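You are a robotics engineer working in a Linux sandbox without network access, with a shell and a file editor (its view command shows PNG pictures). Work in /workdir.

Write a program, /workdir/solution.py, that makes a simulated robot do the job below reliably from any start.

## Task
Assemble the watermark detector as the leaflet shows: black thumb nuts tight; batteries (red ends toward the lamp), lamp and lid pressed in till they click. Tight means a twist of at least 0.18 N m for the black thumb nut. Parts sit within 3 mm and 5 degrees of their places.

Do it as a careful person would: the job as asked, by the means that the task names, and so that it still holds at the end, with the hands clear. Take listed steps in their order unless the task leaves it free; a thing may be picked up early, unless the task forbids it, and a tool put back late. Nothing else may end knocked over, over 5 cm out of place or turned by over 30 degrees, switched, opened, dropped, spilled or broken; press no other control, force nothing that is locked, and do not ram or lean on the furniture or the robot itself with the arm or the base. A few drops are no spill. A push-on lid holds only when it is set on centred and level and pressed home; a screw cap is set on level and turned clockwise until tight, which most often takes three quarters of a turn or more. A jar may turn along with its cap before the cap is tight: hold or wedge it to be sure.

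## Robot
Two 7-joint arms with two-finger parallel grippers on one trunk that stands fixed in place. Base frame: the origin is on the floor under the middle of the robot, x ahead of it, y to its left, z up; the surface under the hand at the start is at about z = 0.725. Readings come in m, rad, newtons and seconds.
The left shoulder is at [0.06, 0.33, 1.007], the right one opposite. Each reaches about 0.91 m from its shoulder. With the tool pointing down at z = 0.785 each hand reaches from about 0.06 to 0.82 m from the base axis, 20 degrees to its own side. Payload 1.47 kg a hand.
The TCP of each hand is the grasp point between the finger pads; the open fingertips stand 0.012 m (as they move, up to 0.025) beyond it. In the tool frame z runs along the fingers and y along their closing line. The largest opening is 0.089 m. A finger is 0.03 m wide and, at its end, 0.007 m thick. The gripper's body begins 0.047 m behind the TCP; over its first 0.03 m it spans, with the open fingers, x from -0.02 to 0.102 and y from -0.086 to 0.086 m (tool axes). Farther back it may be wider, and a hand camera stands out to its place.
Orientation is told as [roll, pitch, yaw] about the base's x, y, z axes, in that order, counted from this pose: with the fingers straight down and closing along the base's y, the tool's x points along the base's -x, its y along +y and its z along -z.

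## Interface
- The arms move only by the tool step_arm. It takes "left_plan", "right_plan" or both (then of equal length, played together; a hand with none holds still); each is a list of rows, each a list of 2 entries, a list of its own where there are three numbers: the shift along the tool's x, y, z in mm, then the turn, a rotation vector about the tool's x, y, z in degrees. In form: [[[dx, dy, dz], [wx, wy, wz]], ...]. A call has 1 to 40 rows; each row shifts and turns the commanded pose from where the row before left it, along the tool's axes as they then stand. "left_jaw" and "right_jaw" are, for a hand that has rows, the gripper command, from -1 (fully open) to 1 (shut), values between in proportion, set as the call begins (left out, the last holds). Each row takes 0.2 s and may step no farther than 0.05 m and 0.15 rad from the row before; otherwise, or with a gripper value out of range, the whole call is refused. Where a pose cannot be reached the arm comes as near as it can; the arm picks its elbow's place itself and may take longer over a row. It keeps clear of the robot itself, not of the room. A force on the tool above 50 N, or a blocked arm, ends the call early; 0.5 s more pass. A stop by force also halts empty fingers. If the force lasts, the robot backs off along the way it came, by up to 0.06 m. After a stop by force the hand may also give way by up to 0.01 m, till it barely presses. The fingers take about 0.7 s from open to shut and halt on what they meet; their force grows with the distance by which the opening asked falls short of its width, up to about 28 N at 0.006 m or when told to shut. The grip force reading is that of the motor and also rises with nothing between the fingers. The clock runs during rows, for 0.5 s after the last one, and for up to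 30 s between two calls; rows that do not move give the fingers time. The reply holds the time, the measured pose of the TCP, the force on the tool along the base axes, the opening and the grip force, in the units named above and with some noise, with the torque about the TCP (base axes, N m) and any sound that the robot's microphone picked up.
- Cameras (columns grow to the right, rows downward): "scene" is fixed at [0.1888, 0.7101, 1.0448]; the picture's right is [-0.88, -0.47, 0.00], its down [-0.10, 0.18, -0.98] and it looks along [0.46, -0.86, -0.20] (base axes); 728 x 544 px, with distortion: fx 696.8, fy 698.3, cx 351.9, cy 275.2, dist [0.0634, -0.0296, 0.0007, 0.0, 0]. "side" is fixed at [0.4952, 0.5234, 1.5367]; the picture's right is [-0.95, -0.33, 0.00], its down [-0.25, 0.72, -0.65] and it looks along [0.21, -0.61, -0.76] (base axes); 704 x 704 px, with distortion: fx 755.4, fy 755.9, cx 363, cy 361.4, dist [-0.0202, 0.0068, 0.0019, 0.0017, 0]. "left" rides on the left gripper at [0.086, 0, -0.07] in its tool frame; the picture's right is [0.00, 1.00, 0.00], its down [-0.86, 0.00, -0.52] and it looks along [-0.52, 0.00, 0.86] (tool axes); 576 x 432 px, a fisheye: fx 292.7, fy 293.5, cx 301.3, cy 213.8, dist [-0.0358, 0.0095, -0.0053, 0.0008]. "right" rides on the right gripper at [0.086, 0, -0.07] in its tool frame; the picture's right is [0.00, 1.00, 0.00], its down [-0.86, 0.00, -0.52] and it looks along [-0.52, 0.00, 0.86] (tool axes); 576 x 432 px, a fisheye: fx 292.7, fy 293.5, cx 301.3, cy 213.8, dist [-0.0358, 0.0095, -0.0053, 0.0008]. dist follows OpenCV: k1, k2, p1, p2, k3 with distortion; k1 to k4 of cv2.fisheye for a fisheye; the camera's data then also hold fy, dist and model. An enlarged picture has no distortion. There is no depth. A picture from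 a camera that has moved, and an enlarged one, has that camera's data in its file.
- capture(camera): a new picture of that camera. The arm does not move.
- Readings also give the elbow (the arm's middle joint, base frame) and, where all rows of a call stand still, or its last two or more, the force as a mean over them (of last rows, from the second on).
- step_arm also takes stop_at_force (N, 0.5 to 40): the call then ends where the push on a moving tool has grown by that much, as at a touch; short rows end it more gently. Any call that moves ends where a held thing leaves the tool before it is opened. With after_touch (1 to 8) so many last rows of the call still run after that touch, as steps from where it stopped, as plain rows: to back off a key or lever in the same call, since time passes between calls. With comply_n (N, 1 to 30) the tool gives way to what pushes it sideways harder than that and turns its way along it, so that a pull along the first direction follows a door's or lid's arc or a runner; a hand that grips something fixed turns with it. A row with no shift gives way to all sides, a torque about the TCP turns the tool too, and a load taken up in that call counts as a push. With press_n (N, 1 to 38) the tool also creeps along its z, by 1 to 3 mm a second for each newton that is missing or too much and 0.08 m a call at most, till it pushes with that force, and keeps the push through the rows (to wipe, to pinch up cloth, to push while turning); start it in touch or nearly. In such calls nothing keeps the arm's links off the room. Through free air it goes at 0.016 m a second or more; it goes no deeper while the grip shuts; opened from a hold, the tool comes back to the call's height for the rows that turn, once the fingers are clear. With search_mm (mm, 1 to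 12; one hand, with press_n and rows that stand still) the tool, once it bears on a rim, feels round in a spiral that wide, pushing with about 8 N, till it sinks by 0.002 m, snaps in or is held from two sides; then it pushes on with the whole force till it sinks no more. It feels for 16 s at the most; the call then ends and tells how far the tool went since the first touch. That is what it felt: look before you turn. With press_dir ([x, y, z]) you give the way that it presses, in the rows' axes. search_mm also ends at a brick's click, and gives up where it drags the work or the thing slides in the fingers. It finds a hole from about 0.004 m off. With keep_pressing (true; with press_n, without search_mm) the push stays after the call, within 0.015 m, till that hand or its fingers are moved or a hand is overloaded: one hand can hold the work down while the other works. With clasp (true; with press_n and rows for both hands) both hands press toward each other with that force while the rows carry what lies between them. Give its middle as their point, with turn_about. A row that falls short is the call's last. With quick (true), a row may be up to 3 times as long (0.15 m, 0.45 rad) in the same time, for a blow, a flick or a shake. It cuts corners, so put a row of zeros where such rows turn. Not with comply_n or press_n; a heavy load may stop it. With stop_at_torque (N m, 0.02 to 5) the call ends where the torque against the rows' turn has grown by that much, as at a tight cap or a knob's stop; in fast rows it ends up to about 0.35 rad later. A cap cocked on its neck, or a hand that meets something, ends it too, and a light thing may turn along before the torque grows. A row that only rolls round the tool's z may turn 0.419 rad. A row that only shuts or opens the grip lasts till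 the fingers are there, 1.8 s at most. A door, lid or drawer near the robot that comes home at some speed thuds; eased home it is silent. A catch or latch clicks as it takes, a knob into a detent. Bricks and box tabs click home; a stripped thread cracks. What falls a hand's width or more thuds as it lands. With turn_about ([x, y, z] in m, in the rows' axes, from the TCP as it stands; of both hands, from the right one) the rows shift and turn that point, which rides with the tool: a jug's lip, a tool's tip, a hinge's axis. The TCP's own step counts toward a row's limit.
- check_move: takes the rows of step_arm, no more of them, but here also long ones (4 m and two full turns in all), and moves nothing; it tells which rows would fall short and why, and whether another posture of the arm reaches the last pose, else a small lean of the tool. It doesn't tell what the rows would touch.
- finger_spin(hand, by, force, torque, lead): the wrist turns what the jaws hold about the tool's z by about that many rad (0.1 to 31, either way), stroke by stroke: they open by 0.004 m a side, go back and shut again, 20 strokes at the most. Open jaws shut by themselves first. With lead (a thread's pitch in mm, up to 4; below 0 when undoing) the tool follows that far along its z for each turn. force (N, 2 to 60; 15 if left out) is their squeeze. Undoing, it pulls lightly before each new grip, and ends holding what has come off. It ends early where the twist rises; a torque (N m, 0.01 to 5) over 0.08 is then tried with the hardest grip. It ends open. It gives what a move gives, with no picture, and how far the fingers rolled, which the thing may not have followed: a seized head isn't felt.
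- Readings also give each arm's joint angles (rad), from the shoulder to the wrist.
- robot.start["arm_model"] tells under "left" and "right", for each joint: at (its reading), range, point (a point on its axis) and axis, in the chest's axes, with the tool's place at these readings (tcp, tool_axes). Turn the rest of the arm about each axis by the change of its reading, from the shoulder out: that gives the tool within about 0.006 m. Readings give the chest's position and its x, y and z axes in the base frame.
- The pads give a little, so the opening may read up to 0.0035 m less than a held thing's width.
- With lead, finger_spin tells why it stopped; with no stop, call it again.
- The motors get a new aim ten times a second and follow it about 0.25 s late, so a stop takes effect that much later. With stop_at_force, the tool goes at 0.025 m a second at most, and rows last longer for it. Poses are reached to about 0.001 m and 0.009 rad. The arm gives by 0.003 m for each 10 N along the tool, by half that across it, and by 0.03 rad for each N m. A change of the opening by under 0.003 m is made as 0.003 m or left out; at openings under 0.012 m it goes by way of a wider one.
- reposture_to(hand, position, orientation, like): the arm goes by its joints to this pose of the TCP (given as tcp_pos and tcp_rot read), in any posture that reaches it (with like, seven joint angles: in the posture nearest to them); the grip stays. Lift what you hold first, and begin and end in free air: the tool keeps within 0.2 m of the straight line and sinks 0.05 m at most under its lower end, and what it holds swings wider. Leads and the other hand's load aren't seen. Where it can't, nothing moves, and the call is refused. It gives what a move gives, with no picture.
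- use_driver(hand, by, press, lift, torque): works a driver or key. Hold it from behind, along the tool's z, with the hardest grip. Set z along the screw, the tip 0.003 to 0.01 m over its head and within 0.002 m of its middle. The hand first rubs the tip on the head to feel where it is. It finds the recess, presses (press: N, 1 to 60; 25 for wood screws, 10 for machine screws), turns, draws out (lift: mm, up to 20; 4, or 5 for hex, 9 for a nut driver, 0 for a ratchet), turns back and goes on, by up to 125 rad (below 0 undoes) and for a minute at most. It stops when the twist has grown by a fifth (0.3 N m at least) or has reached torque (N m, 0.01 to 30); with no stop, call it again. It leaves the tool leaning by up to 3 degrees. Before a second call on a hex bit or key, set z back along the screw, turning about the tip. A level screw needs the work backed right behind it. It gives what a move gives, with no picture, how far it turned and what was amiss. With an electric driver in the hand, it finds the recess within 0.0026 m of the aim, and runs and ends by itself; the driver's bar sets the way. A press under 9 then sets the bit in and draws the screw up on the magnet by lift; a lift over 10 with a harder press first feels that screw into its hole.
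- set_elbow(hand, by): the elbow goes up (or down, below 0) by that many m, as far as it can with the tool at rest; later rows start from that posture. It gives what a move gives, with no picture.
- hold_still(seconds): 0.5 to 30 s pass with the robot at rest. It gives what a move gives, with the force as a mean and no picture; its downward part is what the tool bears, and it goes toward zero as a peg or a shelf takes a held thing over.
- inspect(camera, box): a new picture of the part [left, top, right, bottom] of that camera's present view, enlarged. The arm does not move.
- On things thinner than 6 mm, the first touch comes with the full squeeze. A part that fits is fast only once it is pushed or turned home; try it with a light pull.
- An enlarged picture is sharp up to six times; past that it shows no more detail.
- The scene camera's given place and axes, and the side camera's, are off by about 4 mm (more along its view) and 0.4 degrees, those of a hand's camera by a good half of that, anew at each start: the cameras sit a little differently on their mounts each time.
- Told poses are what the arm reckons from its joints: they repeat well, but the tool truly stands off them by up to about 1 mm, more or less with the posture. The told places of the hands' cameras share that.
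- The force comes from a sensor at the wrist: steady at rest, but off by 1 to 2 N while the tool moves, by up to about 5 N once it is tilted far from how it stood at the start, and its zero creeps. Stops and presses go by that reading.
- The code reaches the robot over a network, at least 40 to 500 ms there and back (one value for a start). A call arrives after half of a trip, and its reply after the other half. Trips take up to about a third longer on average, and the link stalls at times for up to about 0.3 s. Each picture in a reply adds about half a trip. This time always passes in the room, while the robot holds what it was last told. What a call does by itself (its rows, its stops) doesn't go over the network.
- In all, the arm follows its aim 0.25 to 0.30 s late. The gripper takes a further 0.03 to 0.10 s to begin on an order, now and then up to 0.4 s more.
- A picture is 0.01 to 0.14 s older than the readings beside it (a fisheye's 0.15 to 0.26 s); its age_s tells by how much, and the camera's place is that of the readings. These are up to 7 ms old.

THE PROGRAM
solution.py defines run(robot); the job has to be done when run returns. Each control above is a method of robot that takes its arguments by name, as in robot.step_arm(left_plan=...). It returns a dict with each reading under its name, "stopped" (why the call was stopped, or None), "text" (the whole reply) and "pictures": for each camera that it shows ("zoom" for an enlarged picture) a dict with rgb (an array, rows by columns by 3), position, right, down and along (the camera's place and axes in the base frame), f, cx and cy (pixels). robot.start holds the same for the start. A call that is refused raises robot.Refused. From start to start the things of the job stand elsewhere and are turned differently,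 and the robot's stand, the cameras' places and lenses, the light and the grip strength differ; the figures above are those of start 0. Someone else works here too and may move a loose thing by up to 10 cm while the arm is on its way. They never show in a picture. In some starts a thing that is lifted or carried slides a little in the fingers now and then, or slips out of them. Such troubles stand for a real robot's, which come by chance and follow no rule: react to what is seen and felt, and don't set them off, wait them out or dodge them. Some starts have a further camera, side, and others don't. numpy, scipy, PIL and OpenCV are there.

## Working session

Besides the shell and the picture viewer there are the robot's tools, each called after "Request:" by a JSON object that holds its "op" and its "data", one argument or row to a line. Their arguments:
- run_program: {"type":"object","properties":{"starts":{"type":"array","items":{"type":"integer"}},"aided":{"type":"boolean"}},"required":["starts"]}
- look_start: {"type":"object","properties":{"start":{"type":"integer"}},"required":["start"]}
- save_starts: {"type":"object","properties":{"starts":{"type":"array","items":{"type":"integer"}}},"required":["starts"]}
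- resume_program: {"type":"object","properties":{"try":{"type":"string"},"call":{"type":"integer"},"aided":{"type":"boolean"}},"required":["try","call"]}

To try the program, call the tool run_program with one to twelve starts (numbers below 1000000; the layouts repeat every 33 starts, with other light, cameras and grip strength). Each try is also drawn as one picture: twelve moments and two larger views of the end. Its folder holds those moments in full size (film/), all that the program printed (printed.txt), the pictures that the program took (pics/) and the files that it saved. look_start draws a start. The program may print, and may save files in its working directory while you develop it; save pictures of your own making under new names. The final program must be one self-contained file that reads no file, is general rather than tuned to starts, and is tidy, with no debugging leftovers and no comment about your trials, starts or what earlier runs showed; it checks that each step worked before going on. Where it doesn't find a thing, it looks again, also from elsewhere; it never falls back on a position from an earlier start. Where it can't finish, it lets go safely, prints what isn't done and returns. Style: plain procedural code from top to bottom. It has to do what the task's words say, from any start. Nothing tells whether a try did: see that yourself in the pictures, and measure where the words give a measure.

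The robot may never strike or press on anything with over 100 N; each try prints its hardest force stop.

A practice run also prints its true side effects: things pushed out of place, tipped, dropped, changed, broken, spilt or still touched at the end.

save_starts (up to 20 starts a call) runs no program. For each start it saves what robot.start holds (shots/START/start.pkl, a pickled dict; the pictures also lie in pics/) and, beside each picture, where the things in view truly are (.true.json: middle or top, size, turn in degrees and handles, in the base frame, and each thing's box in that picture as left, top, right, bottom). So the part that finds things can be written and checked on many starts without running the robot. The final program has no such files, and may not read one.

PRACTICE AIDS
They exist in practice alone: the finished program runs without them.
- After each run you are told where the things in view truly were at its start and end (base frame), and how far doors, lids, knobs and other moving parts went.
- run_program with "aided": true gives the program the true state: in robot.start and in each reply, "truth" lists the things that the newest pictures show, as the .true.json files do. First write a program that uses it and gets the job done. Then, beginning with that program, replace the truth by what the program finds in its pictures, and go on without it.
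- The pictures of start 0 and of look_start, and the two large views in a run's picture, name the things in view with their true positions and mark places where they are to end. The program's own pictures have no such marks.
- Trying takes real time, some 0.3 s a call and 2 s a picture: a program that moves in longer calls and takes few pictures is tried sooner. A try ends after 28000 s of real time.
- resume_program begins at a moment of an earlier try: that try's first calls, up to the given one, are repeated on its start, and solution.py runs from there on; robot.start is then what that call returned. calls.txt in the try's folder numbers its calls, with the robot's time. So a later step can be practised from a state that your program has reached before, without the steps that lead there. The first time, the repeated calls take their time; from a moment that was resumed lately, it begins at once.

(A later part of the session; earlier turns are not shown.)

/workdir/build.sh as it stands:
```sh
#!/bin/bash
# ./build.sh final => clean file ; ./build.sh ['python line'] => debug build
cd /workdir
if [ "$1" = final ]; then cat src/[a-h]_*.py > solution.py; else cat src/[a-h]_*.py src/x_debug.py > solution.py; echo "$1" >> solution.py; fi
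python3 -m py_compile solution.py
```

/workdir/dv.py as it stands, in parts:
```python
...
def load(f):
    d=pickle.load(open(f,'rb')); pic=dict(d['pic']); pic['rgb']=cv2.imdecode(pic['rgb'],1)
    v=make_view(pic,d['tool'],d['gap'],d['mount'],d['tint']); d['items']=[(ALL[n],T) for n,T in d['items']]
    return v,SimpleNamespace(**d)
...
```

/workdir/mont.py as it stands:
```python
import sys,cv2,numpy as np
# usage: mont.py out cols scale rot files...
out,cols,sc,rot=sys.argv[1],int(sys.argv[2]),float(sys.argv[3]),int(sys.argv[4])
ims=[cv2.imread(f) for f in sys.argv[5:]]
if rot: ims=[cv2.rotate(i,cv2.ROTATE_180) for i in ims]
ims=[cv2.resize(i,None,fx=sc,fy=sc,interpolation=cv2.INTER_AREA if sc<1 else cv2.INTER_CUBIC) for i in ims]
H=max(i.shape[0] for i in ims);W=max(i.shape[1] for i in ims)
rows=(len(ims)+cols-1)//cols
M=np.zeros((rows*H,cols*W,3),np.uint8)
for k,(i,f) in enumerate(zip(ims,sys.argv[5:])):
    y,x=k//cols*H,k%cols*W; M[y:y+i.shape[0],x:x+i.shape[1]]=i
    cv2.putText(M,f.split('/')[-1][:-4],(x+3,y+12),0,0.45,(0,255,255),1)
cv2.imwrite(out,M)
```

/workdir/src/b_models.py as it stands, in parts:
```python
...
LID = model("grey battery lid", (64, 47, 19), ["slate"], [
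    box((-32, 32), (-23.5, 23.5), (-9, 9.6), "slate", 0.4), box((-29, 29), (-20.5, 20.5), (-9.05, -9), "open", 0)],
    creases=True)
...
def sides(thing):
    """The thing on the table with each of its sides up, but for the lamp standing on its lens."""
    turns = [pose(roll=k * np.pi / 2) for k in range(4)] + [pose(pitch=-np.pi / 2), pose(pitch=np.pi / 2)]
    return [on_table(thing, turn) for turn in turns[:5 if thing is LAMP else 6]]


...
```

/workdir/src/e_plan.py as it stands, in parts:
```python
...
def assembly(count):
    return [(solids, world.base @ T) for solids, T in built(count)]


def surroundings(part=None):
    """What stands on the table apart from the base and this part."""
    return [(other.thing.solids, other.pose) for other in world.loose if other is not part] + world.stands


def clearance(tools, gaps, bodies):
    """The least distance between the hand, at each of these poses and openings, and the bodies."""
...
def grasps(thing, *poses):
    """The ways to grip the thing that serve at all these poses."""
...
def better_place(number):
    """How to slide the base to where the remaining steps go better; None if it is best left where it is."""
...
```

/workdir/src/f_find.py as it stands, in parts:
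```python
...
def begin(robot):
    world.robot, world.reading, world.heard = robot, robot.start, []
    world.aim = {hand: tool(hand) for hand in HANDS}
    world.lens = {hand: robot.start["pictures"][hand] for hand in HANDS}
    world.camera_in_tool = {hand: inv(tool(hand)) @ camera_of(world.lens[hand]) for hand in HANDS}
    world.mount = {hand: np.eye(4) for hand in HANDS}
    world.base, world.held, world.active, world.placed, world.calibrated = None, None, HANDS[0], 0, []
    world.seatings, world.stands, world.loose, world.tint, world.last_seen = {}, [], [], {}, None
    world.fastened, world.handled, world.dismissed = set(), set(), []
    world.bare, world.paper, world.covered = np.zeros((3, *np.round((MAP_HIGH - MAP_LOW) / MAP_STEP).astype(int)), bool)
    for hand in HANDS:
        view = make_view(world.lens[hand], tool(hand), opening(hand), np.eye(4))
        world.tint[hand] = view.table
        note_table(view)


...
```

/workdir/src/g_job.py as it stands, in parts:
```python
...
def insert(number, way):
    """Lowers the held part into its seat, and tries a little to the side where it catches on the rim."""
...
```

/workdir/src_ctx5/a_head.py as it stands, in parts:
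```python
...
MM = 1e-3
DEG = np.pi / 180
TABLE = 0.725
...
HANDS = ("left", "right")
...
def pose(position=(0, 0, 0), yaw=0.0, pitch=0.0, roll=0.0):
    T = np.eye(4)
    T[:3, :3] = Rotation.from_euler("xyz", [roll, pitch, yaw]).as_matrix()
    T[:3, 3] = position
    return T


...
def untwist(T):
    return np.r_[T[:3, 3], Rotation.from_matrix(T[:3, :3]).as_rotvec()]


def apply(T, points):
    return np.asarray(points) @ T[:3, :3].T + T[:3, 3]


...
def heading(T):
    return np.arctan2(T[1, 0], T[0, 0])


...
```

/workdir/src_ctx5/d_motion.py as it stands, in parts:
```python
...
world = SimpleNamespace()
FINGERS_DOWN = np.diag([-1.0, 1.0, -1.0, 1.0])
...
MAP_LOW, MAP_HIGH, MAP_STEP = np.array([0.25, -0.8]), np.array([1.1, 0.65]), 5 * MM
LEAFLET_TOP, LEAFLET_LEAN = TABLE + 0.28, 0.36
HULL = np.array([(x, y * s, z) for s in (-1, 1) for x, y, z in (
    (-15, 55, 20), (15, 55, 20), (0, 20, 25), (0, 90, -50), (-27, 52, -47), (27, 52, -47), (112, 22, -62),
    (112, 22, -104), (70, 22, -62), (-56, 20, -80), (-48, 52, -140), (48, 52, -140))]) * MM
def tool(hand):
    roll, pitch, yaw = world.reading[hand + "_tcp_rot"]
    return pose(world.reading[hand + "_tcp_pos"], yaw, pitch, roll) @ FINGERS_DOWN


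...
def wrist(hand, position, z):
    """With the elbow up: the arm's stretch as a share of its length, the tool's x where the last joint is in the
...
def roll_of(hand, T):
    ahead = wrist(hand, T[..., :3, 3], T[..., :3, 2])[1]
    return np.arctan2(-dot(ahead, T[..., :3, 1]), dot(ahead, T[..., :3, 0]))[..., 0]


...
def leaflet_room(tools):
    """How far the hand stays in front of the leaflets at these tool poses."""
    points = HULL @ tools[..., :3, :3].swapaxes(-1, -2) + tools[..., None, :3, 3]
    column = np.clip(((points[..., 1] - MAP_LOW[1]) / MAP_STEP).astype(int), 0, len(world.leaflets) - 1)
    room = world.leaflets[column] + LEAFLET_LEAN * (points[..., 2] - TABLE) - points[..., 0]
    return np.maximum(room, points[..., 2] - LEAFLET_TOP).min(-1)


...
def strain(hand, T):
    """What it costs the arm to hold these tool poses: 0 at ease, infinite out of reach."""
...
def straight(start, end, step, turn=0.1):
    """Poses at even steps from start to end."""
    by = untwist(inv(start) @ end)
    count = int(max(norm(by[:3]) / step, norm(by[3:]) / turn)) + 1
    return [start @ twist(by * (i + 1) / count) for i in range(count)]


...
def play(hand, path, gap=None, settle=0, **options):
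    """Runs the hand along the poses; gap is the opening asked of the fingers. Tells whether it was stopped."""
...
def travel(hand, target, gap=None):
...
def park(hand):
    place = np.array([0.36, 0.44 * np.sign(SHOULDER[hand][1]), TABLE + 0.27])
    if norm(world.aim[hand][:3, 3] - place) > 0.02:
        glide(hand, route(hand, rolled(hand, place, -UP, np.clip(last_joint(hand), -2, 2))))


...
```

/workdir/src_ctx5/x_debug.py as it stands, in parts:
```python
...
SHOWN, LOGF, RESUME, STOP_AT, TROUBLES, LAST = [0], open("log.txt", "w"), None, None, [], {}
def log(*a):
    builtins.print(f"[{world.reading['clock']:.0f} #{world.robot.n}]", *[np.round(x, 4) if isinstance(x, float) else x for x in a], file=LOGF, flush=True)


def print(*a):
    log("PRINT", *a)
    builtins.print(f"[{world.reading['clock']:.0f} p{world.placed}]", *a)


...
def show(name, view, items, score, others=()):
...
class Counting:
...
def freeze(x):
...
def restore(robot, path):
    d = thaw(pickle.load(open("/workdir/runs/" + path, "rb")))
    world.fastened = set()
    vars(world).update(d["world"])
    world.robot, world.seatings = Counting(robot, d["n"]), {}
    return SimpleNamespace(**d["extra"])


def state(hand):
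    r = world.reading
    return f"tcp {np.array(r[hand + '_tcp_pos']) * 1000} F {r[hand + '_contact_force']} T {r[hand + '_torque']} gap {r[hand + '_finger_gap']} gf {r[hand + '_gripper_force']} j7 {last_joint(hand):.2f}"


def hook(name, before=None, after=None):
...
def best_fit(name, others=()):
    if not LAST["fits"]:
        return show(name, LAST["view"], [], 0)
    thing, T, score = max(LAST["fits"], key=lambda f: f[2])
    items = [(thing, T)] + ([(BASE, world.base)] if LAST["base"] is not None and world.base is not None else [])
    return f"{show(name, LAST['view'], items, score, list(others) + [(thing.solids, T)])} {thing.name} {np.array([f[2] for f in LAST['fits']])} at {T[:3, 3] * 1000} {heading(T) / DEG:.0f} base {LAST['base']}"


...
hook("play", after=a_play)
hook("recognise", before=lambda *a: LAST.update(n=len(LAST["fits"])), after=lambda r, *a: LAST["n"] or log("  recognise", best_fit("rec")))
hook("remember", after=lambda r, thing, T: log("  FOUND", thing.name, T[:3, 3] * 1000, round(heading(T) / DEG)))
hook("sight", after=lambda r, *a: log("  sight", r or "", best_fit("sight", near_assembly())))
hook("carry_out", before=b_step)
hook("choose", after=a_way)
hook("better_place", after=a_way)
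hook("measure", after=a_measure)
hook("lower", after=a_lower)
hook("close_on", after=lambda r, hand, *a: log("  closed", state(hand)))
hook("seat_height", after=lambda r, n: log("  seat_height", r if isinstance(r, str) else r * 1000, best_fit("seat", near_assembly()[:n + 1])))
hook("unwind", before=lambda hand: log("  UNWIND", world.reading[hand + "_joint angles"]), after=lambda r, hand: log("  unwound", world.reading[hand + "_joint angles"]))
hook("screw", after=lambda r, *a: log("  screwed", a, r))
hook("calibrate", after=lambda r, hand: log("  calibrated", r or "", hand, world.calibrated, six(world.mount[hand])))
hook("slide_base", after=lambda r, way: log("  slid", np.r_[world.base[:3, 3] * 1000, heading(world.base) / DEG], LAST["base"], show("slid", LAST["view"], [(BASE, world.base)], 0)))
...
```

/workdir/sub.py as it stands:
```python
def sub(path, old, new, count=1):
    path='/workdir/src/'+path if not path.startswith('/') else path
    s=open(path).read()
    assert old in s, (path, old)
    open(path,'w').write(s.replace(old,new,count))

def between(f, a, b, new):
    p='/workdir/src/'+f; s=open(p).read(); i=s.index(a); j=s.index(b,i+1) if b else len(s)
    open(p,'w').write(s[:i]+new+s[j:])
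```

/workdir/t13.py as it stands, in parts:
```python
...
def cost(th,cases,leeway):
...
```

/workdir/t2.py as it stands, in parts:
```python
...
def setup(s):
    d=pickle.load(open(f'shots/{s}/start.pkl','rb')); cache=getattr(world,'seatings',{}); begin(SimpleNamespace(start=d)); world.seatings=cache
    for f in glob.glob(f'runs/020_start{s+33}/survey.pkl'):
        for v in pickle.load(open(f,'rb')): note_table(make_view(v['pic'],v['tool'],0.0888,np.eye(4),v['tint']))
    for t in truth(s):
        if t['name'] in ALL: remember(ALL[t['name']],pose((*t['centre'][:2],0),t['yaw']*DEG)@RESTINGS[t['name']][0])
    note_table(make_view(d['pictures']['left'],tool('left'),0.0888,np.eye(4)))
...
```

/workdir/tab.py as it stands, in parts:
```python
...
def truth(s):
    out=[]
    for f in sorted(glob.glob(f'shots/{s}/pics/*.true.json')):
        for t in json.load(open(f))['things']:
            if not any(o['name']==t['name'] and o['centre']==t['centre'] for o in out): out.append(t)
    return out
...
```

```bash
cd /workdir; cat tab.py; python3 - <<'EOF'
from tab import truth
for s in (1,16,12,9,31):
    print(s, [(t['name'].split()[-1], [round(x,3) for x in t['centre'][:2]], round(t['yaw'])) for t in truth(s)])
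EOF
```

```text
import json,glob,pickle
import numpy as np
short={'detector base':'base','stamp plate':'stamp','clear acrylic block':'block','blue clamp frame':'frame','green filter slide':'filt','black thumb nut':'nut','orange lamp plug':'lamp','battery':'bat','grey battery lid':'lid','battery rest':'brest','filter holder':'fhold','frame rest':'frest'}
def truth(s):
    out=[]
    for f in sorted(glob.glob(f'shots/{s}/pics/*.true.json')):
        for t in json.load(open(f))['things']:
            if not any(o['name']==t['name'] and o['centre']==t['centre'] for o in out): out.append(t)
    return out
if __name__=='__main__':
  for s in range(33):
    T=truth(s)
    d=pickle.load(open(f'shots/{s}/start.pkl','rb'))
    print(s,list(d['pictures']), d['left_tcp_pos'],d['right_tcp_pos'], 'z0',min(t['foot_top_z'][0] for t in T))
    T.sort(key=lambda t:list(short).index(t['name']) if t['name'] in short else 99)
    print('   ',' '.join(f"{short.get(t['name'],t['name'])}({t['centre'][0]*1000:.0f},{t['centre'][1]*1000:.0f},{t['yaw']:.0f})" for t in T if t['name'] not in('battery rest','filter holder','frame rest')))
1 [('base', [0.687, -0.065], -70), ('plate', [0.57, -0.269], -87), ('block', [0.581, -0.35], -120), ('frame', [0.709, -0.32], -116), ('slide', [0.762, 0.109], -108), ('nut', [0.912, -0.363], -142), ('nut', [0.77, -0.217], -145), ('plug', [0.665, 0.118], -77), ('battery', [0.657, 0.235], -96), ('battery', [0.709, 0.23], -96), ('lid', [0.523, 0.052], -156), ('tab', [0.57, -0.505], -99), ('rest', [0.709, -0.32], -116), ('tab', [0.645, -0.505], -81), ('tab', [0.57, -0.57], -88), ('rest', [0.682, 0.233], -96)]
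16 [('base', [0.458, 0.016], -77), ('plate', [0.516, -0.155], -83), ('block', [0.504, -0.3], -103), ('frame', [0.67, -0.182], -105), ('slide', [0.657, 0.23], -99), ('nut', [0.574, -0.312], 7), ('nut', [0.697, -0.315], -42), ('plug', [0.589, 0.217], -33), ('battery', [0.61, 0.316], -101), ('battery', [0.661, 0.306], -101), ('lid', [0.643, 0.036], 67), ('tab', [0.47, -0.405], -99), ('rest', [0.67, -0.182], -105), ('tab', [0.545, -0.405], -81), ('tab', [0.62, -0.405], -98), ('tab', [0.47, -0.47], -88)]
12 [('base', [0.634, 0.042], 76), ('plate', [0.5, -0.113], -103), ('block', [0.568, -0.237], -83), ('frame', [0.732, -0.213], -107), ('slide', [0.692, 0.235], -86), ('nut', [0.481, -0.219], -127), ('nut', [0.692, -0.33], -82), ('plug', [0.597, 0.199], -75), ('battery', [0.707, 0.32], -92), ('battery', [0.759, 0.319], -92), ('lid', [0.541, 0.279], -35), ('holder', [0.692, 0.235], 4), ('rest', [0.732, 0.32], -92), ('tab', [0.52, -0.405], -99), ('rest', [0.732, -0.213], -107), ('tab', [0.595, -0.405], -82)]
9 [('base', [0.699, -0.095], 90), ('plate', [0.564, -0.258], -69), ('block', [0.491, -0.286], -96), ('frame', [0.716, -0.283], -98), ('slide', [0.744, 0.122], -76), ('nut', [0.52, -0.186], -121), ('nut', [0.576, -0.4], -160), ('plug', [0.67, 0.091], -81), ('battery', [0.835, 0.165], -58), ('battery', [0.879, 0.192], -58), ('lid', [0.592, 0.193], -5), ('holder', [0.744, 0.122], 14), ('rest', [0.716, -0.283], -98)]
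31 [('base', [0.6, 0.04], 63), ('plate', [0.528, -0.21], -107), ('block', [0.529, -0.298], -127), ('frame', [0.67, -0.179], -63), ('slide', [0.642, 0.204], -85), ('nut', [0.414, -0.009], 156), ('nut', [0.681, -0.263], -130), ('plug', [0.555, 0.225], -40), ('battery', [0.701, 0.291], -100), ('battery', [0.752, 0.281], -100), ('lid', [0.439, 0.119], 15), ('holder', [0.642, 0.204], 5), ('rest', [0.67, -0.179], -63), ('tab', [0.47, -0.405], -99), ('tab', [0.545, -0.405], -81), ('tab', [0.62, -0.405], -98)]
```

```bash
cd /workdir; cat > /tmp/t.py <<'EOF'
import sys; sys.argv=['x']
src=open('/workdir/t2.py').read().split("if __name__")[0]
exec(src)
np.set_printoptions(precision=3,suppress=True,linewidth=200)
for s,n,xy in ((1,4,(0.912,-0.363)),(16,8,(0.661,0.306))):
    setup(s)
    w=better_place(0)
    if w: world.base=w.goal
    part=min(world.loose,key=lambda p:norm(p.pose[:2,3]-xy))
    world.loose=[p for p in world.loose if p is part or (p.thing is LID)]
    ways=grasps(part.thing,part.pose,sides(part.thing)[0])
    tools=part.pose@ways.grip
    st=np.array([strain(h,tools) for h in HANDS]).min(0); lr=leaflet_room(tools); cl=clearance(tools,ways.width+12*MM,surroundings(part)+assembly(n))
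    print(s,len(tools),'strain ok',np.isfinite(st).sum(),'leaf',(lr>8*MM).sum(),'clear',(cl>2*MM).sum())
    col=int((xy[1]-MAP_LOW[1])/MAP_STEP); print('leaflets',world.leaflets[col-20:col+20:2])
    ok=np.isfinite(st)
    for k in np.flatnonzero(ok)[np.argsort(-np.minimum(lr,cl)[ok])][:8]:
        print('  ',ways.width[k],'tilt',round(np.degrees(np.arcsin(tools[k,2,0]))),'strain',st[k].round(2),'leaf',lr[k].round(4),'clear',cl[k].round(4),ways.cost[k].round(2),tools[k,:3,3])
EOF
python3 /tmp/t.py; ls runs/020_start34 | head -20; ls shots/1/pics
```

```text
1 279 strain ok 0 leaf 127 clear 279
leaflets [9.    9.    9.    9.    9.    9.    9.    9.    9.    9.    9.    9.    9.    9.    9.    9.    0.905 0.905 0.905 0.9  ]
16 276 strain ok 133 leaf 75 clear 210
leaflets [0.71  0.705 0.705 0.705 0.705 0.705 0.705 0.705 0.705 0.705 0.705 0.71  0.76  0.81  0.865 0.835 0.775 0.775 0.775 0.775]
   0.014 tilt 45 strain 0.0 leaf -0.0048 clear 0.0021 6.27 [0.661 0.307 0.763]
   0.014 tilt 60 strain 0.47 leaf -0.0051 clear 0.002 8.94 [0.662 0.313 0.76 ]
   0.014 tilt 45 strain 0.0 leaf -0.0053 clear 0.0007 5.95 [0.661 0.307 0.761]
   0.014 tilt 60 strain 0.48 leaf -0.0056 clear 0.0006 8.61 [0.662 0.313 0.758]
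   0.014 tilt 45 strain 0.0 leaf -0.006 clear 0.0021 6.09 [0.662 0.313 0.763]
   0.014 tilt 60 strain 0.57 leaf -0.0063 clear 0.002 8.76 [0.663 0.319 0.76 ]
   0.014 tilt 45 strain 0.0 leaf -0.0065 clear 0.0007 5.77 [0.662 0.313 0.761]
   0.014 tilt 60 strain 0.47 leaf -0.0066 clear -0.0 8.27 [0.662 0.311 0.755]
calls.txt
film
film.png
printed.txt
solution.py
survey.pkl
000_left.json
000_left.png
000_left.true.json
000_right.json
000_right.png
000_right.true.json
000_scene.json
000_scene.png
000_scene.true.json
000_side.json
000_side.png
000_side.true.json
```

```bash
cd /workdir; python3 mont.py /tmp/m.png 2 0.9 0 shots/1/pics/000_scene.png shots/1/pics/000_right.png shots/16/pics/000_scene.png shots/16/pics/000_left.png; python3 - <<'EOF'
import json
for t in json.load(open('/workdir/shots/1/pics/000_right.true.json'))['things']: print(t['name'],t['centre'],t.get('size'))
print()
for t in json.load(open('/workdir/shots/16/pics/000_scene.true.json'))['things']: print(t['name'],t['centre'],t.get('size'),t['yaw'],t.get('tilt'))
EOF
```

```text
detector base [0.687, -0.065, 0.758] [0.205, 0.104, 0.066]
stamp plate [0.57, -0.269, 0.729] [0.04, 0.048, 0.008]
clear acrylic block [0.581, -0.35, 0.735] [0.04, 0.048, 0.02]
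blue clamp frame [0.709, -0.32, 0.74] [0.048, 0.094, 0.006]
green filter slide [0.762, 0.109, 0.756] [0.004, 0.048, 0.042]
black thumb nut [0.912, -0.363, 0.731] [0.026, 0.026, 0.013]
black thumb nut [0.77, -0.217, 0.731] [0.026, 0.026, 0.013]
orange lamp plug [0.665, 0.118, 0.741] [0.026, 0.03, 0.032]
battery [0.657, 0.235, 0.736] [0.05, 0.014, 0.014]
battery [0.709, 0.23, 0.736] [0.05, 0.014, 0.014]
grey battery lid [0.523, 0.052, 0.734] [0.064, 0.047, 0.019]
orange index tab [0.57, -0.505, 0.738] [0.032, 0.012, 0.026]
frame rest [0.709, -0.32, 0.731] [0.068, 0.062, 0.012]
purple index tab [0.645, -0.505, 0.738] [0.032, 0.012, 0.026]
green index tab [0.57, -0.57, 0.738] [0.032, 0.012, 0.026]
battery rest [0.682, 0.233, 0.729] [0.036, 0.09, 0.008]

detector base [0.458, 0.016, 0.758] [0.205, 0.104, 0.066] -77.0 0
stamp plate [0.516, -0.155, 0.729] [0.04, 0.048, 0.008] -83.0 0
clear acrylic block [0.504, -0.3, 0.735] [0.04, 0.048, 0.02] -103.0 0
blue clamp frame [0.67, -0.182, 0.74] [0.048, 0.094, 0.006] -105.0 0
green filter slide [0.657, 0.23, 0.756] [0.004, 0.048, 0.042] -99.0 0
black thumb nut [0.574, -0.312, 0.731] [0.026, 0.026, 0.013] 7.0 0
black thumb nut [0.697, -0.315, 0.731] [0.026, 0.026, 0.013] -42.0 0
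orange lamp plug [0.589, 0.217, 0.741] [0.026, 0.03, 0.032] -33.0 0
battery [0.61, 0.316, 0.736] [0.05, 0.014, 0.014] -101.0 7
battery [0.661, 0.306, 0.736] [0.05, 0.014, 0.014] -101.0 7
grey battery lid [0.643, 0.036, 0.734] [0.064, 0.047, 0.019] 67.0 0
orange index tab [0.47, -0.405, 0.738] [0.032, 0.012, 0.026] -99.0 0
frame rest [0.67, -0.182, 0.731] [0.068, 0.062, 0.012] -105.0 0
purple index tab [0.545, -0.405, 0.738] [0.032, 0.012, 0.026] -81.0 0
blue index tab [0.62, -0.405, 0.738] [0.032, 0.012, 0.026] -98.0 0
green index tab [0.47, -0.47, 0.738] [0.032, 0.012, 0.026] -88.0 0
```

View /tmp/m.png

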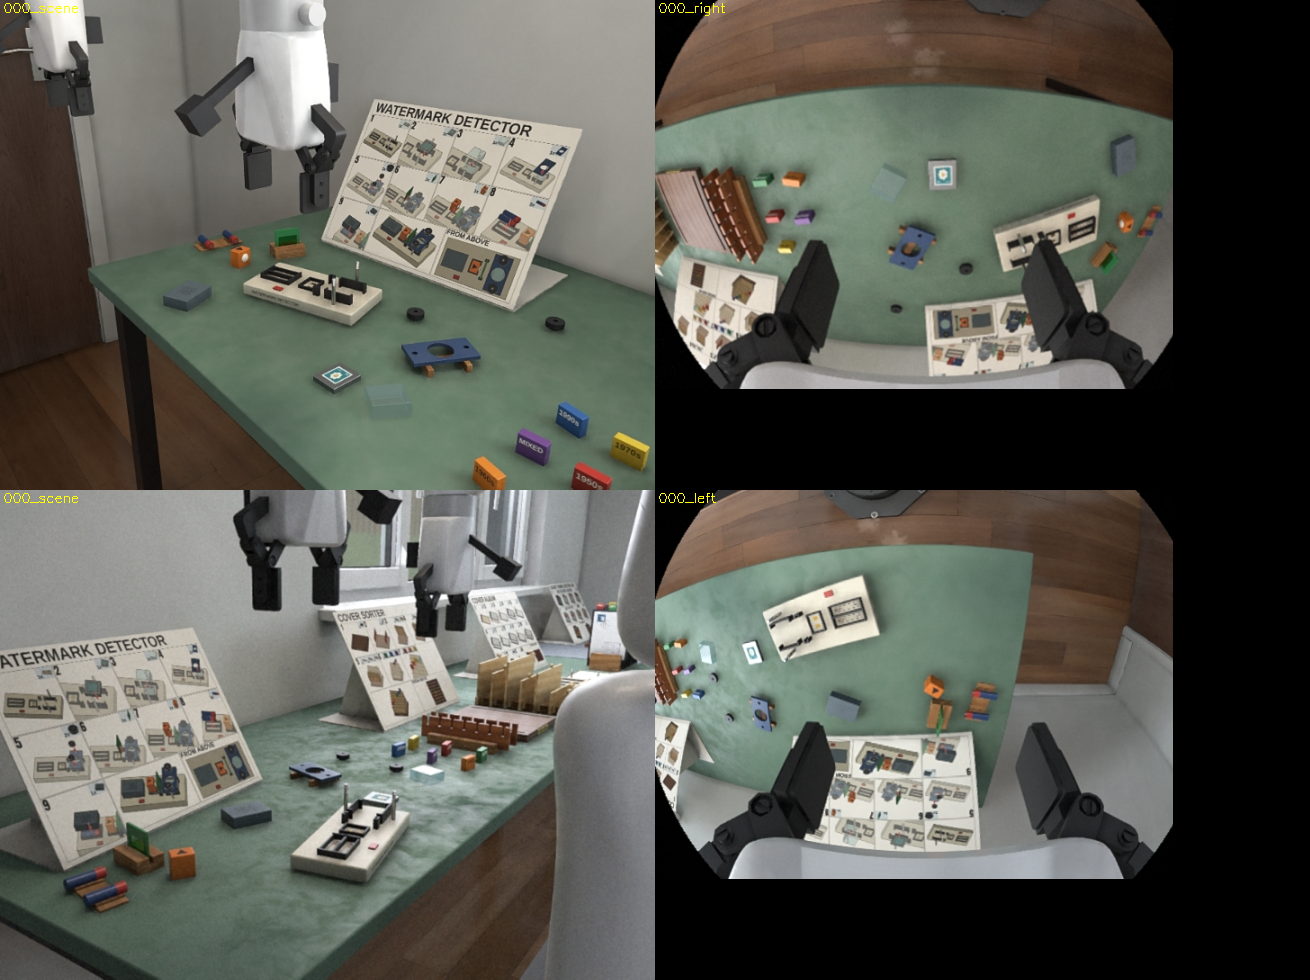

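```bash
cd /workdir; cat > /tmp/t.py <<'EOF'
import sys; sys.argv=['x']
src=open('/workdir/t2.py').read().split("if __name__")[0]
exec(src)
np.set_printoptions(precision=3,suppress=True,linewidth=200)
for s,n,xy in ((1,4,(0.912,-0.363)),(16,8,(0.661,0.306))):
    setup(s)
    part=min(world.loose,key=lambda p:norm(p.pose[:2,3]-xy))
    world.loose=[p for p in world.loose if p is part or (p.thing is LID)]
    ways=grasps(part.thing,part.pose,sides(part.thing)[0])
    tools=part.pose@ways.grip
    h='right' if s==1 else 'left'
    st=strain(h,tools); lr=leaflet_room(tools); cl=clearance(tools,ways.width+12*MM,surroundings(part)+assembly(n)); w=wrist(h,tools[:,:3,3],tools[:,:3,2])
    ks=np.argsort(w[0])[:8] if s==1 else [k for k in np.argsort(-lr) if ways.width[k]>0.04 and np.isfinite(st[k])][:10]
    for k in ks:
        pts=apply(tools[k],HULL); room=world.leaflets[((pts[:,1]-MAP_LOW[1])/MAP_STEP).astype(int)]+LEAFLET_LEAN*(pts[:,2]-TABLE)-pts[:,0]
        print('  ',ways.width[k],'tilt',round(np.degrees(np.arcsin(tools[k,2,0]))),'stretch',w[0][k].round(3),'inline',w[2][k].round(2),'strain',st[k].round(2),'leaf',lr[k].round(4),HULL[room.argmin()],'clear',cl[k].round(4),ways.cost[k].round(2),tools[k,:3,3],tools[k,:3,2])
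EOF
python3 /tmp/t.py
```

```text
   0.026000000000000002 tilt 60 stretch 0.952 inline 0.96 strain inf leaf 0.0823 [ 0.   -0.09 -0.05] clear 0.0486 7.45 [ 0.9   -0.365  0.76 ] [ 0.858  0.121 -0.5  ]
   0.026000000000000002 tilt 60 stretch 0.955 inline 0.96 strain inf leaf 0.08 [ 0.   -0.09 -0.05] clear 0.0463 6.43 [ 0.901 -0.365  0.757] [ 0.858  0.121 -0.5  ]
   0.026000000000000002 tilt 60 stretch 0.955 inline 0.96 strain inf leaf 0.0797 [ 0.   -0.09 -0.05] clear 0.0464 6.43 [ 0.901 -0.365  0.757] [ 0.858  0.121 -0.5  ]
   0.026000000000000002 tilt 60 stretch 0.956 inline 0.93 strain inf leaf 0.0275 [ 0.   -0.09 -0.05] clear 0.0437 7.45 [ 0.901 -0.358  0.76 ] [ 0.803 -0.324 -0.5  ]
   0.026000000000000002 tilt 60 stretch 0.959 inline 0.96 strain inf leaf 0.0773 [ 0.   -0.09 -0.05] clear 0.0441 6.09 [ 0.902 -0.364  0.753] [ 0.858  0.121 -0.5  ]
   0.026000000000000002 tilt 60 stretch 0.959 inline 0.96 strain inf leaf 0.0771 [ 0.   -0.09 -0.05] clear 0.0442 6.09 [ 0.903 -0.364  0.753] [ 0.858  0.121 -0.5  ]
   0.026000000000000002 tilt 60 stretch 0.959 inline 0.93 strain inf leaf 0.0253 [ 0.   -0.09 -0.05] clear 0.0412 6.43 [ 0.902 -0.359  0.757] [ 0.803 -0.324 -0.5  ]
   0.026000000000000002 tilt 60 stretch 0.962 inline 0.94 strain inf leaf 0.0227 [ 0.   -0.09 -0.05] clear 0.0389 6.09 [ 0.903 -0.359  0.753] [ 0.803 -0.324 -0.5  ]
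   0.05 tilt 15 stretch 0.735 inline 0.93 strain 0.0 leaf -0.0153 [ 0.112 -0.022 -0.062] clear 0.0116 1.92 [0.672 0.304 0.766] [ 0.254 -0.049 -0.966]
   0.05 tilt 0 stretch 0.801 inline 0.72 strain 0.0 leaf -0.0284 [ 0.112 -0.022 -0.062] clear 0.0111 1.54 [0.655 0.307 0.763] [ 0.  0. -1.]
   0.05 tilt 0 stretch 0.801 inline 0.72 strain 0.0 leaf -0.0296 [ 0.112 -0.022 -0.062] clear 0.0111 0.52 [0.655 0.307 0.759] [ 0.  0. -1.]
   0.05 tilt 0 stretch 0.801 inline 0.73 strain 0.0 leaf -0.0309 [ 0.112 -0.022 -0.062] clear 0.0111 0.18 [0.655 0.307 0.756] [ 0.  0. -1.]
   0.05 tilt 0 stretch 0.801 inline 0.73 strain 0.0 leaf -0.032 [ 0.112 -0.022 -0.062] clear 0.0111 0.43 [0.655 0.307 0.753] [ 0.  0. -1.]
   0.05 tilt 0 stretch 0.81 inline 0.71 strain 0.0 leaf -0.0343 [ 0.112 -0.022 -0.062] clear 0.0109 1.36 [0.661 0.306 0.763] [ 0.  0. -1.]
   0.05 tilt 0 stretch 0.81 inline 0.71 strain 0.0 leaf -0.0355 [ 0.112 -0.022 -0.062] clear 0.0109 0.34 [0.661 0.306 0.759] [ 0.  0. -1.]
   0.05 tilt 0 stretch 0.81 inline 0.72 strain 0.0 leaf -0.0368 [ 0.112 -0.022 -0.062] clear 0.0109 0.0 [0.661 0.306 0.756] [ 0.  0. -1.]
   0.05 tilt 0 stretch 0.81 inline 0.72 strain 0.0 leaf -0.0379 [ 0.112 -0.022 -0.062] clear 0.0109 0.25 [0.661 0.306 0.753] [ 0.  0. -1.]
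   0.05 tilt 0 stretch 0.819 inline 0.7 strain 0.0 leaf -0.0402 [ 0.112 -0.022 -0.062] clear 0.0107 1.54 [0.667 0.305 0.763] [ 0.  0. -1.]
```

```bash
cd /workdir; python3 - <<'EOF'
import sys; sys.path.insert(0,'/workdir')
from sub import sub, between
sub('x_debug.py','''    world.fastened = set()
    vars(world).update(d["world"])
''','''    world.fastened, world.handled, world.dismissed = set(), set(), []
    vars(world).update(d["world"])
    for part in world.loose:
        part.misses = 0
''')
sub('x_debug.py','''hook("recognise", before=lambda *a: LAST.update(n=len(LAST["fits"])), after=lambda r, *a: LAST["n"] or log("  recognise", best_fit("rec")))
''','''hook("recognise", before=lambda *a: LAST.update(n=len(LAST["fits"])), after=lambda r, *a: LAST["n"] or log("  recognise", best_fit("rec")))


def a_fathom(r, thing, views, xy, known):
    T, score = r
    names = [show("fathom", v, [] if T is None else [(thing, T)], score, known) for v in views]
    pickle.dump(freeze(dict(thing=thing, xy=xy, known=known, names=names)), open(names[0] + ".known", "wb"))
    log("  fathom", names, thing.name, xy * 1000, "score", score, T is not None and (T[:3, 3] * 1000, "up", T[2, :3], "heading", round(heading(T) / DEG)))


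hook("fathom", after=a_fathom)
hook("put_aside", before=lambda way: log("  PUT ASIDE", state(way.hand)))
''')
EOF
cat > /tmp/e.py <<'EOF'

def run(robot):
    begin(Counting(robot))
    def rep(hand, T, tag):
        off = untwist(inv(tool(hand)) @ T)
        w = wrist(hand, T[:3, 3], T[:3, 2])
        print(tag, "off %.1fmm %.1fdeg" % (norm(off[:3]) * 1000, norm(off[3:]) / DEG), "j", np.array(world.reading[hand + "_joint angles"]), "model stretch %.3f inline %.2f roll %.2f" % (w[0], w[2], roll_of(hand, T)), [l[:90] for l in world.reading["text"].split("\n") if "allow" in l or "short" in l])
    def go(hand, T):
        play(hand, straight(world.aim[hand], T, 0.02, 0.08), settle=2)
    for az in (-11, 20, -40):
        for tilt in (0, 15, 30, 45, 60, 30, 0):
            T = pose((0.66, 0.30, 0.84), az * DEG, -tilt * DEG) @ pose(yaw=np.pi) @ FINGERS_DOWN
            if tilt == 0 and az == -11:
                travel("left", T)
            go("left", T)
            rep("left", T, f"L az {az} tilt {tilt}")
    park("left")
    for x, z, tilt, az in ((0.7, 0.875, 0, 8), (0.8, 0.875, 30, 8), (0.85, 0.875, 60, 8), (0.9, 0.875, 60, 8), (0.9, 0.80, 60, 8), (0.915, 0.80, 60, 8), (0.93, 0.80, 60, 8), (0.9, 0.80, 45, 8), (0.9, 0.80, 60, -2), (0.7, 0.875, 0, 8)):
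        T = pose((x, -0.39, z), az * DEG, -tilt * DEG) @ pose(yaw=np.pi) @ FINGERS_DOWN
        if x == 0.7:
            travel("right", T)
        go("right", T)
        rep("right", T, f"R {x} {z} tilt {tilt} az {az}")
EOF
./build.sh "$(cat /tmp/e.py)"; python3 -c "
import pickle
d=pickle.load(open('shots/1/start.pkl','rb'))
for j in d['arm_model']['left']['joints'] if 'joints' in d['arm_model']['left'] else d['arm_model']['left']: print(j)"
```

```text
at
range
point
axis
slides
tcp
tool_axes
```

Request:
{"op": "run_program", "data": {
  "starts": [1]
}}

```text
start 1: the program ran to its end; ended at 82 s after 36 calls; force stops 0; side effects: none; picture: runs/029_start1/film.png
truly, at the start (base frame, m): detector base middle [0.687, -0.065, 0.758], turned -70.0 degrees; stamp plate middle [0.57, -0.269, 0.729], turned -87.0 degrees; clear acrylic block middle [0.581, -0.35, 0.735], turned -120.0 degrees; blue clamp frame middle [0.709, -0.32, 0.74], turned -116.0 degrees; green filter slide middle [0.762, 0.109, 0.756], turned -108.0 degrees; black thumb nut middle [0.912, -0.363, 0.731], turned -142.0 degrees; black thumb nut middle [0.77, -0.217, 0.731], turned -145.0 degrees; orange lamp plug middle [0.665, 0.118, 0.741], turned -77.0 degrees; battery middle [0.657, 0.235, 0.736], turned -96.0 degrees; battery middle [0.709, 0.23, 0.736], turned -96.0 degrees; grey battery lid middle [0.523, 0.052, 0.734], turned -156.0 degrees; orange index tab middle [0.57, -0.505, 0.738], turned -99.0 degrees; frame rest middle [0.709, -0.32, 0.731], turned -116.0 degrees; purple index tab middle [0.645, -0.505, 0.738], turned -81.0 degrees; green index tab middle [0.57, -0.57, 0.738], turned -88.0 degrees; battery rest middle [0.682, 0.233, 0.729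], turned -96.0 degrees
truly, at the end (base frame, m): detector base middle [0.687, -0.065, 0.758], turned -70.0 degrees; stamp plate middle [0.57, -0.269, 0.729], turned -87.0 degrees; clear acrylic block middle [0.581, -0.35, 0.735], turned -120.0 degrees; blue clamp frame middle [0.709, -0.32, 0.74], turned -116.0 degrees; green filter slide middle [0.762, 0.109, 0.756], turned -108.0 degrees; black thumb nut middle [0.912, -0.363, 0.731], turned -142.0 degrees; black thumb nut middle [0.77, -0.217, 0.731], turned -145.0 degrees; orange lamp plug middle [0.665, 0.118, 0.741], turned -77.0 degrees; battery middle [0.657, 0.235, 0.736], turned -96.0 degrees; battery middle [0.709, 0.23, 0.736], turned -96.0 degrees; grey battery lid middle [0.523, 0.052, 0.734], turned -156.0 degrees; frame rest middle [0.709, -0.32, 0.731], turned -116.0 degrees; blue index tab middle [0.72, -0.505, 0.738], turned -98.0 degrees; purple index tab middle [0.645, -0.505, 0.738], turned -81.0 degrees; orange index tab middle [0.57, -0.505, 0.738], turned -99.0 degrees; yellow index tab middle [0.72, -0.57, 0.738], turned -85.0 degrees
 the tool's z of: [0.524, -5.585]"]
[49 p0] L az -40 tilt 30 off 0.7mm 0.3deg j [-0.01  0.41  0.02  2.01  0.83  0.44 -1.41] model stretch 0.690 inline 0.91 roll 1.34 ["left joints allow a turn about the tool's z of: [2.967, -4.712]"]
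[51 p0] L az -40 tilt 0 off 0.6mm 0.2deg j [ 0.28  0.59 -0.28  1.62  0.19  0.96 -0.76] model stretch 0.818 inline 0.59 roll 0.65 ["left joints allow a turn about the tool's z of: [2.967, -4.189]"]
[62 p0] R 0.7 0.875 tilt 0 az 8 off 0.2mm 0.2deg j [ 0.55  0.99 -1.09  1.29  0.87  1.35 -0.65] model stretch 0.891 inline 0.44 roll -0.23 ["right joints allow a turn about the tool's z of: [3.84, -2.618]"]
[64 p0] R 0.8 0.875 tilt 30 az 8 off 1.2mm 0.2deg j [ 0.54  1.   -0.99  1.39  1.28  0.83 -0.9 ] model stretch 0.861 inline 0.90 roll -0.44 ["right joints allow a turn about the tool's z of: [3.84, -3.316]"]
[66 p0] R 0.85 0.875 tilt 60 az 8 off 1.1mm 0.2deg j [ 0.44  1.01 -0.75  1.38  2.16  0.51 -1.73] model stretch 0.859 inline 0.96 roll -1.26 ["right joints allow a turn about the tool's z of: [6.283, -2.094]"]
[68 p0] R 0.9 0.875 tilt 60 az 8 off 1.0mm 0.2deg j [ 0.33  1.19 -0.75  1.06  2.    0.47 -1.48] model stretch 0.919 inline 0.97 roll -0.50 ["right joints allow a turn about the tool's z of: [4.538, -2.269]"]
[70 p0] R 0.9 0.8 tilt 60 az 8 off 0.6mm 0.2deg j [ 0.27  1.33 -0.69  0.95  2.15  0.43 -1.61] model stretch 0.939 inline 0.96 roll -0.68 ["right joints allow a turn about the tool's z of: [4.887, -2.094]"]
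[71 p0] R 0.915 0.8 tilt 60 az 8 off 0.7mm 0.2deg j [ 0.23  1.41 -0.71  0.81  2.06  0.41 -1.48] model stretch 0.961 inline 0.97 roll -0.66 ["right joints allow a turn about the tool's z of: [4.538, -2.094]"]
[72 p0] R 0.93 0.8 tilt 60 az 8 off 0.5mm 0.2deg j [ 0.17  1.52 -0.76  0.6   1.95  0.39 -1.28] model stretch 0.984 inline 0.98 roll -0.65 ["right joints allow a turn about the tool's z of: [4.363, -1.92]"]
[74 p0] R 0.9 0.8 tilt 45 az 8 off 1.1mm 0.3deg j [ 0.29  1.39 -0.88  0.86  1.64  0.59 -0.99] model stretch 0.961 inline 0.97 roll -0.61 ["right joints allow a turn about the tool's z of: [4.014, -2.094]"]
[76 p0] R 0.9 0.8 tilt 60 az -2 off 1.0mm 0.3deg j [ 0.35  1.41 -0.79  0.89  2.13  0.25 -1.37] model stretch 0.938 inline 0.96 roll -0.12 ["right joints allow a turn about the tool's z of: [4.712, -2.269]"]
[82 p0] R 0.7 0.875 tilt 0 az 8 off 0.6mm 0.2deg j [ 0.56  1.   -1.11  1.29  0.88  1.35 -0.66] model stretch 0.891 inline 0.44 roll -0.23 ["right joints allow a turn about the tool's z of: [3.84, -2.618]"]
```

```bash
cd /workdir; cut -c1-150 runs/029_start1/printed.txt | head -21;  python3 -c "
import pickle
d=pickle.load(open('shots/1/start.pkl','rb'))
for h in ('left','right'):
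  for k,v in d['arm_model'][h].items(): print(h,k,v)"
```

```text
[7 p0] L az -11 tilt 0 off 0.8mm 0.1deg j [ 0.42  0.62 -0.46  1.62  0.31  0.98 -0.34] model stretch 0.818 inline 0.59 roll 0.14 ["left joints allow a 
[9 p0] L az -11 tilt 15 off 0.8mm 0.3deg j [ 0.44  0.47 -0.42  1.92  0.41  0.56 -0.44] model stretch 0.720 inline 0.87 roll 0.21 ["left joints allow a
[11 p0] L az -11 tilt 30 off 0.3mm 0.3deg j [ 0.27  0.4  -0.17  2.12  0.73  0.15 -0.77] model stretch 0.636 inline 0.99 roll 0.20 ["left joints allow 
[13 p0] L az -11 tilt 45 off 1.0mm 0.1deg j [-0.7   0.64  0.94  2.23  0.77 -0.46 -1.13] model stretch 0.630 inline 0.97 roll 1.35 ["left joints allow 
[14 p0] L az -11 tilt 60 off 0.8mm 0.3deg j [-0.91  1.    1.1   2.34  0.28 -0.84 -1.05] model stretch 0.651 inline 0.91 roll 2.86 ["left joints allow 
[17 p0] L az -11 tilt 30 off 1.1mm 0.3deg j [ 0.28  0.4  -0.18  2.11  0.75  0.15 -0.78] model stretch 0.636 inline 0.99 roll 0.20 ["left joints allow 
[21 p0] L az -11 tilt 0 off 1.2mm 0.1deg j [ 0.41  0.61 -0.44  1.62  0.3   0.97 -0.33] model stretch 0.818 inline 0.59 roll 0.14 ["left joints allow a
[24 p0] L az 20 tilt 0 off 0.8mm 0.1deg j [ 0.49  0.65 -0.56  1.61  0.39  0.99  0.16] model stretch 0.818 inline 0.59 roll -0.40 ["left joints allow a
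[25 p0] L az 20 tilt 15 off 0.5mm 0.2deg j [ 0.65  0.53 -0.62  1.91  0.34  0.58  0.21] model stretch 0.728 inline 0.85 roll -0.57 ["left joints allow 
[27 p0] L az 20 tilt 30 off 0.2mm 0.3deg j [ 0.8   0.52 -0.71  2.12  0.29  0.17  0.3 ] model stretch 0.660 inline 0.97 roll -0.95 ["left joints allow 
[29 p0] L az 20 tilt 45 off 0.3mm 0.1deg j [ 0.93  0.62 -0.78  2.26  0.34 -0.22  0.39] model stretch 0.644 inline 0.95 roll -1.72 ["left joints allow 
[31 p0] L az 20 tilt 60 off 0.7mm 0.3deg j [ 1.    0.81 -0.79  2.3   0.46 -0.57  0.46] model stretch 0.641 inline 0.85 roll -2.52 ["left joints allow 
[33 p0] L az 20 tilt 30 off 1.3mm 0.1deg j [ 0.81  0.52 -0.71  2.13  0.29  0.17  0.31] model stretch 0.660 inline 0.97 roll -0.95 ["left joints allow 
[35 p0] L az 20 tilt 0 off 1.0mm 0.2deg j [ 0.48  0.64 -0.54  1.62  0.37  0.99  0.17] model stretch 0.818 inline 0.59 roll -0.40 ["left joints allow a
[39 p0] L az -40 tilt 0 off 0.5mm 0.4deg j [ 0.31  0.59 -0.32  1.62  0.22  0.96 -0.79] model stretch 0.818 inline 0.59 roll 0.65 ["left joints allow a
[41 p0] L az -40 tilt 15 off 0.7mm 0.2deg j [ 0.21  0.47 -0.22  1.87  0.43  0.65 -1.  ] model stretch 0.742 inline 0.81 roll 0.89 ["left joints allow 
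[43 p0] L az -40 tilt 30 off 0.4mm 0.3deg j [ 0.01  0.41 -0.    2.    0.85  0.45 -1.42] model stretch 0.690 inline 0.91 roll 1.34 ["left joints allow 
[44 p0] L az -40 tilt 45 off 0.5mm 0.3deg j [-0.22  0.41  0.21  2.05  1.42  0.42 -2.02] model stretch 0.668 inline 0.88 roll 1.89 ["left joints allow 
[46 p0] L az -40 tilt 60 off 0.3mm 0.1deg j [-0.35  0.45  0.25  2.09  1.84  0.64 -2.49] model stretch 0.656 inline 0.75 roll 2.37 ["left joints allow 
[49 p0] L az -40 tilt 30 off 0.7mm 0.3deg j [-0.01  0.41  0.02  2.01  0.83  0.44 -1.41] model stretch 0.690 inline 0.91 roll 1.34 ["left joints allow 
[51 p0] L az -40 tilt 0 off 0.6mm 0.2deg j [ 0.28  0.59 -0.28  1.62  0.19  0.96 -0.76] model stretch 0.818 inline 0.59 roll 0.65 ["left joints allow a
left at [0.6812, -0.30159, -0.26302, 2.15059, -0.07906, 1.28509, -2.68955]
left range [[-3.05433, 3.05433], [-2.02458, 2.05949], [-3.05433, 3.05433], [-0.05236, 3.15905], [-3.05433, 3.05433], [-1.65806, 3.10669], [-3.05433, 3.05433]]
left point [[0.06, 0.33, 0.0], [0.06, 0.33, 0.0], [-0.0076, 0.3848, 0.2798], [0.0386, 0.3649, 0.2948], [0.3564, 0.2174, 0.2719], [0.3564, 0.2174, 0.2719], [0.4246, 0.1841, 0.1748]]
left axis [[0.0, 0.0, -1.0], [0.6297, 0.7768, 0.0], [0.2307, -0.187, -0.9549], [0.4153, 0.9064, -0.0772], [-0.8626, 0.4193, 0.2832], [0.4368, 0.8996, -0.0014], [0.0019, 0.0007, 1.0]]
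left slides [False, False, False, False, False, False, False]
left tcp [0.4243, 0.184, 0.025]
left tool_axes [[-1.0, 0.0, 0.0019], [0.0, 1.0, -0.0007], [-0.0019, -0.0007, -1.0]]
right at [1.27671, -0.41609, -1.02468, 2.11726, -0.37036, 1.26938, -2.73598]
right range [[-3.05433, 3.05433], [-2.02458, 2.05949], [-3.05433, 3.05433], [-0.05236, 3.15905], [-3.05433, 3.05433], [-1.65806, 3.10669], [-3.05433, 3.05433]]
right point [[0.06, -0.33, 0.0], [0.06, -0.33, 0.0], [0.0257, -0.4433, 0.268], [0.0759, -0.4325, 0.279], [0.407, -0.3203, 0.2467], [0.407, -0.3203, 0.2467], [0.4769, -0.2902, 0.1497]]
right axis [[0.0, 0.0, 1.0], [-0.9571, 0.2898, 0.0], [-0.1171, -0.3868, 0.9147], [-0.2706, 0.8986, 0.3453], [0.8772, 0.3779, -0.296], [-0.3958, 0.9183, -0.0005], [0.001, -0.0001, -1.0]]
right slides [False, False, False, False, False, False, False]
right tcp [0.4771, -0.2902, -0.0001]
right tool_axes [[-1.0, -0.0012, -0.001], [-0.0012, 1.0, -0.0001], [0.001, -0.0001, -1.0]]
```

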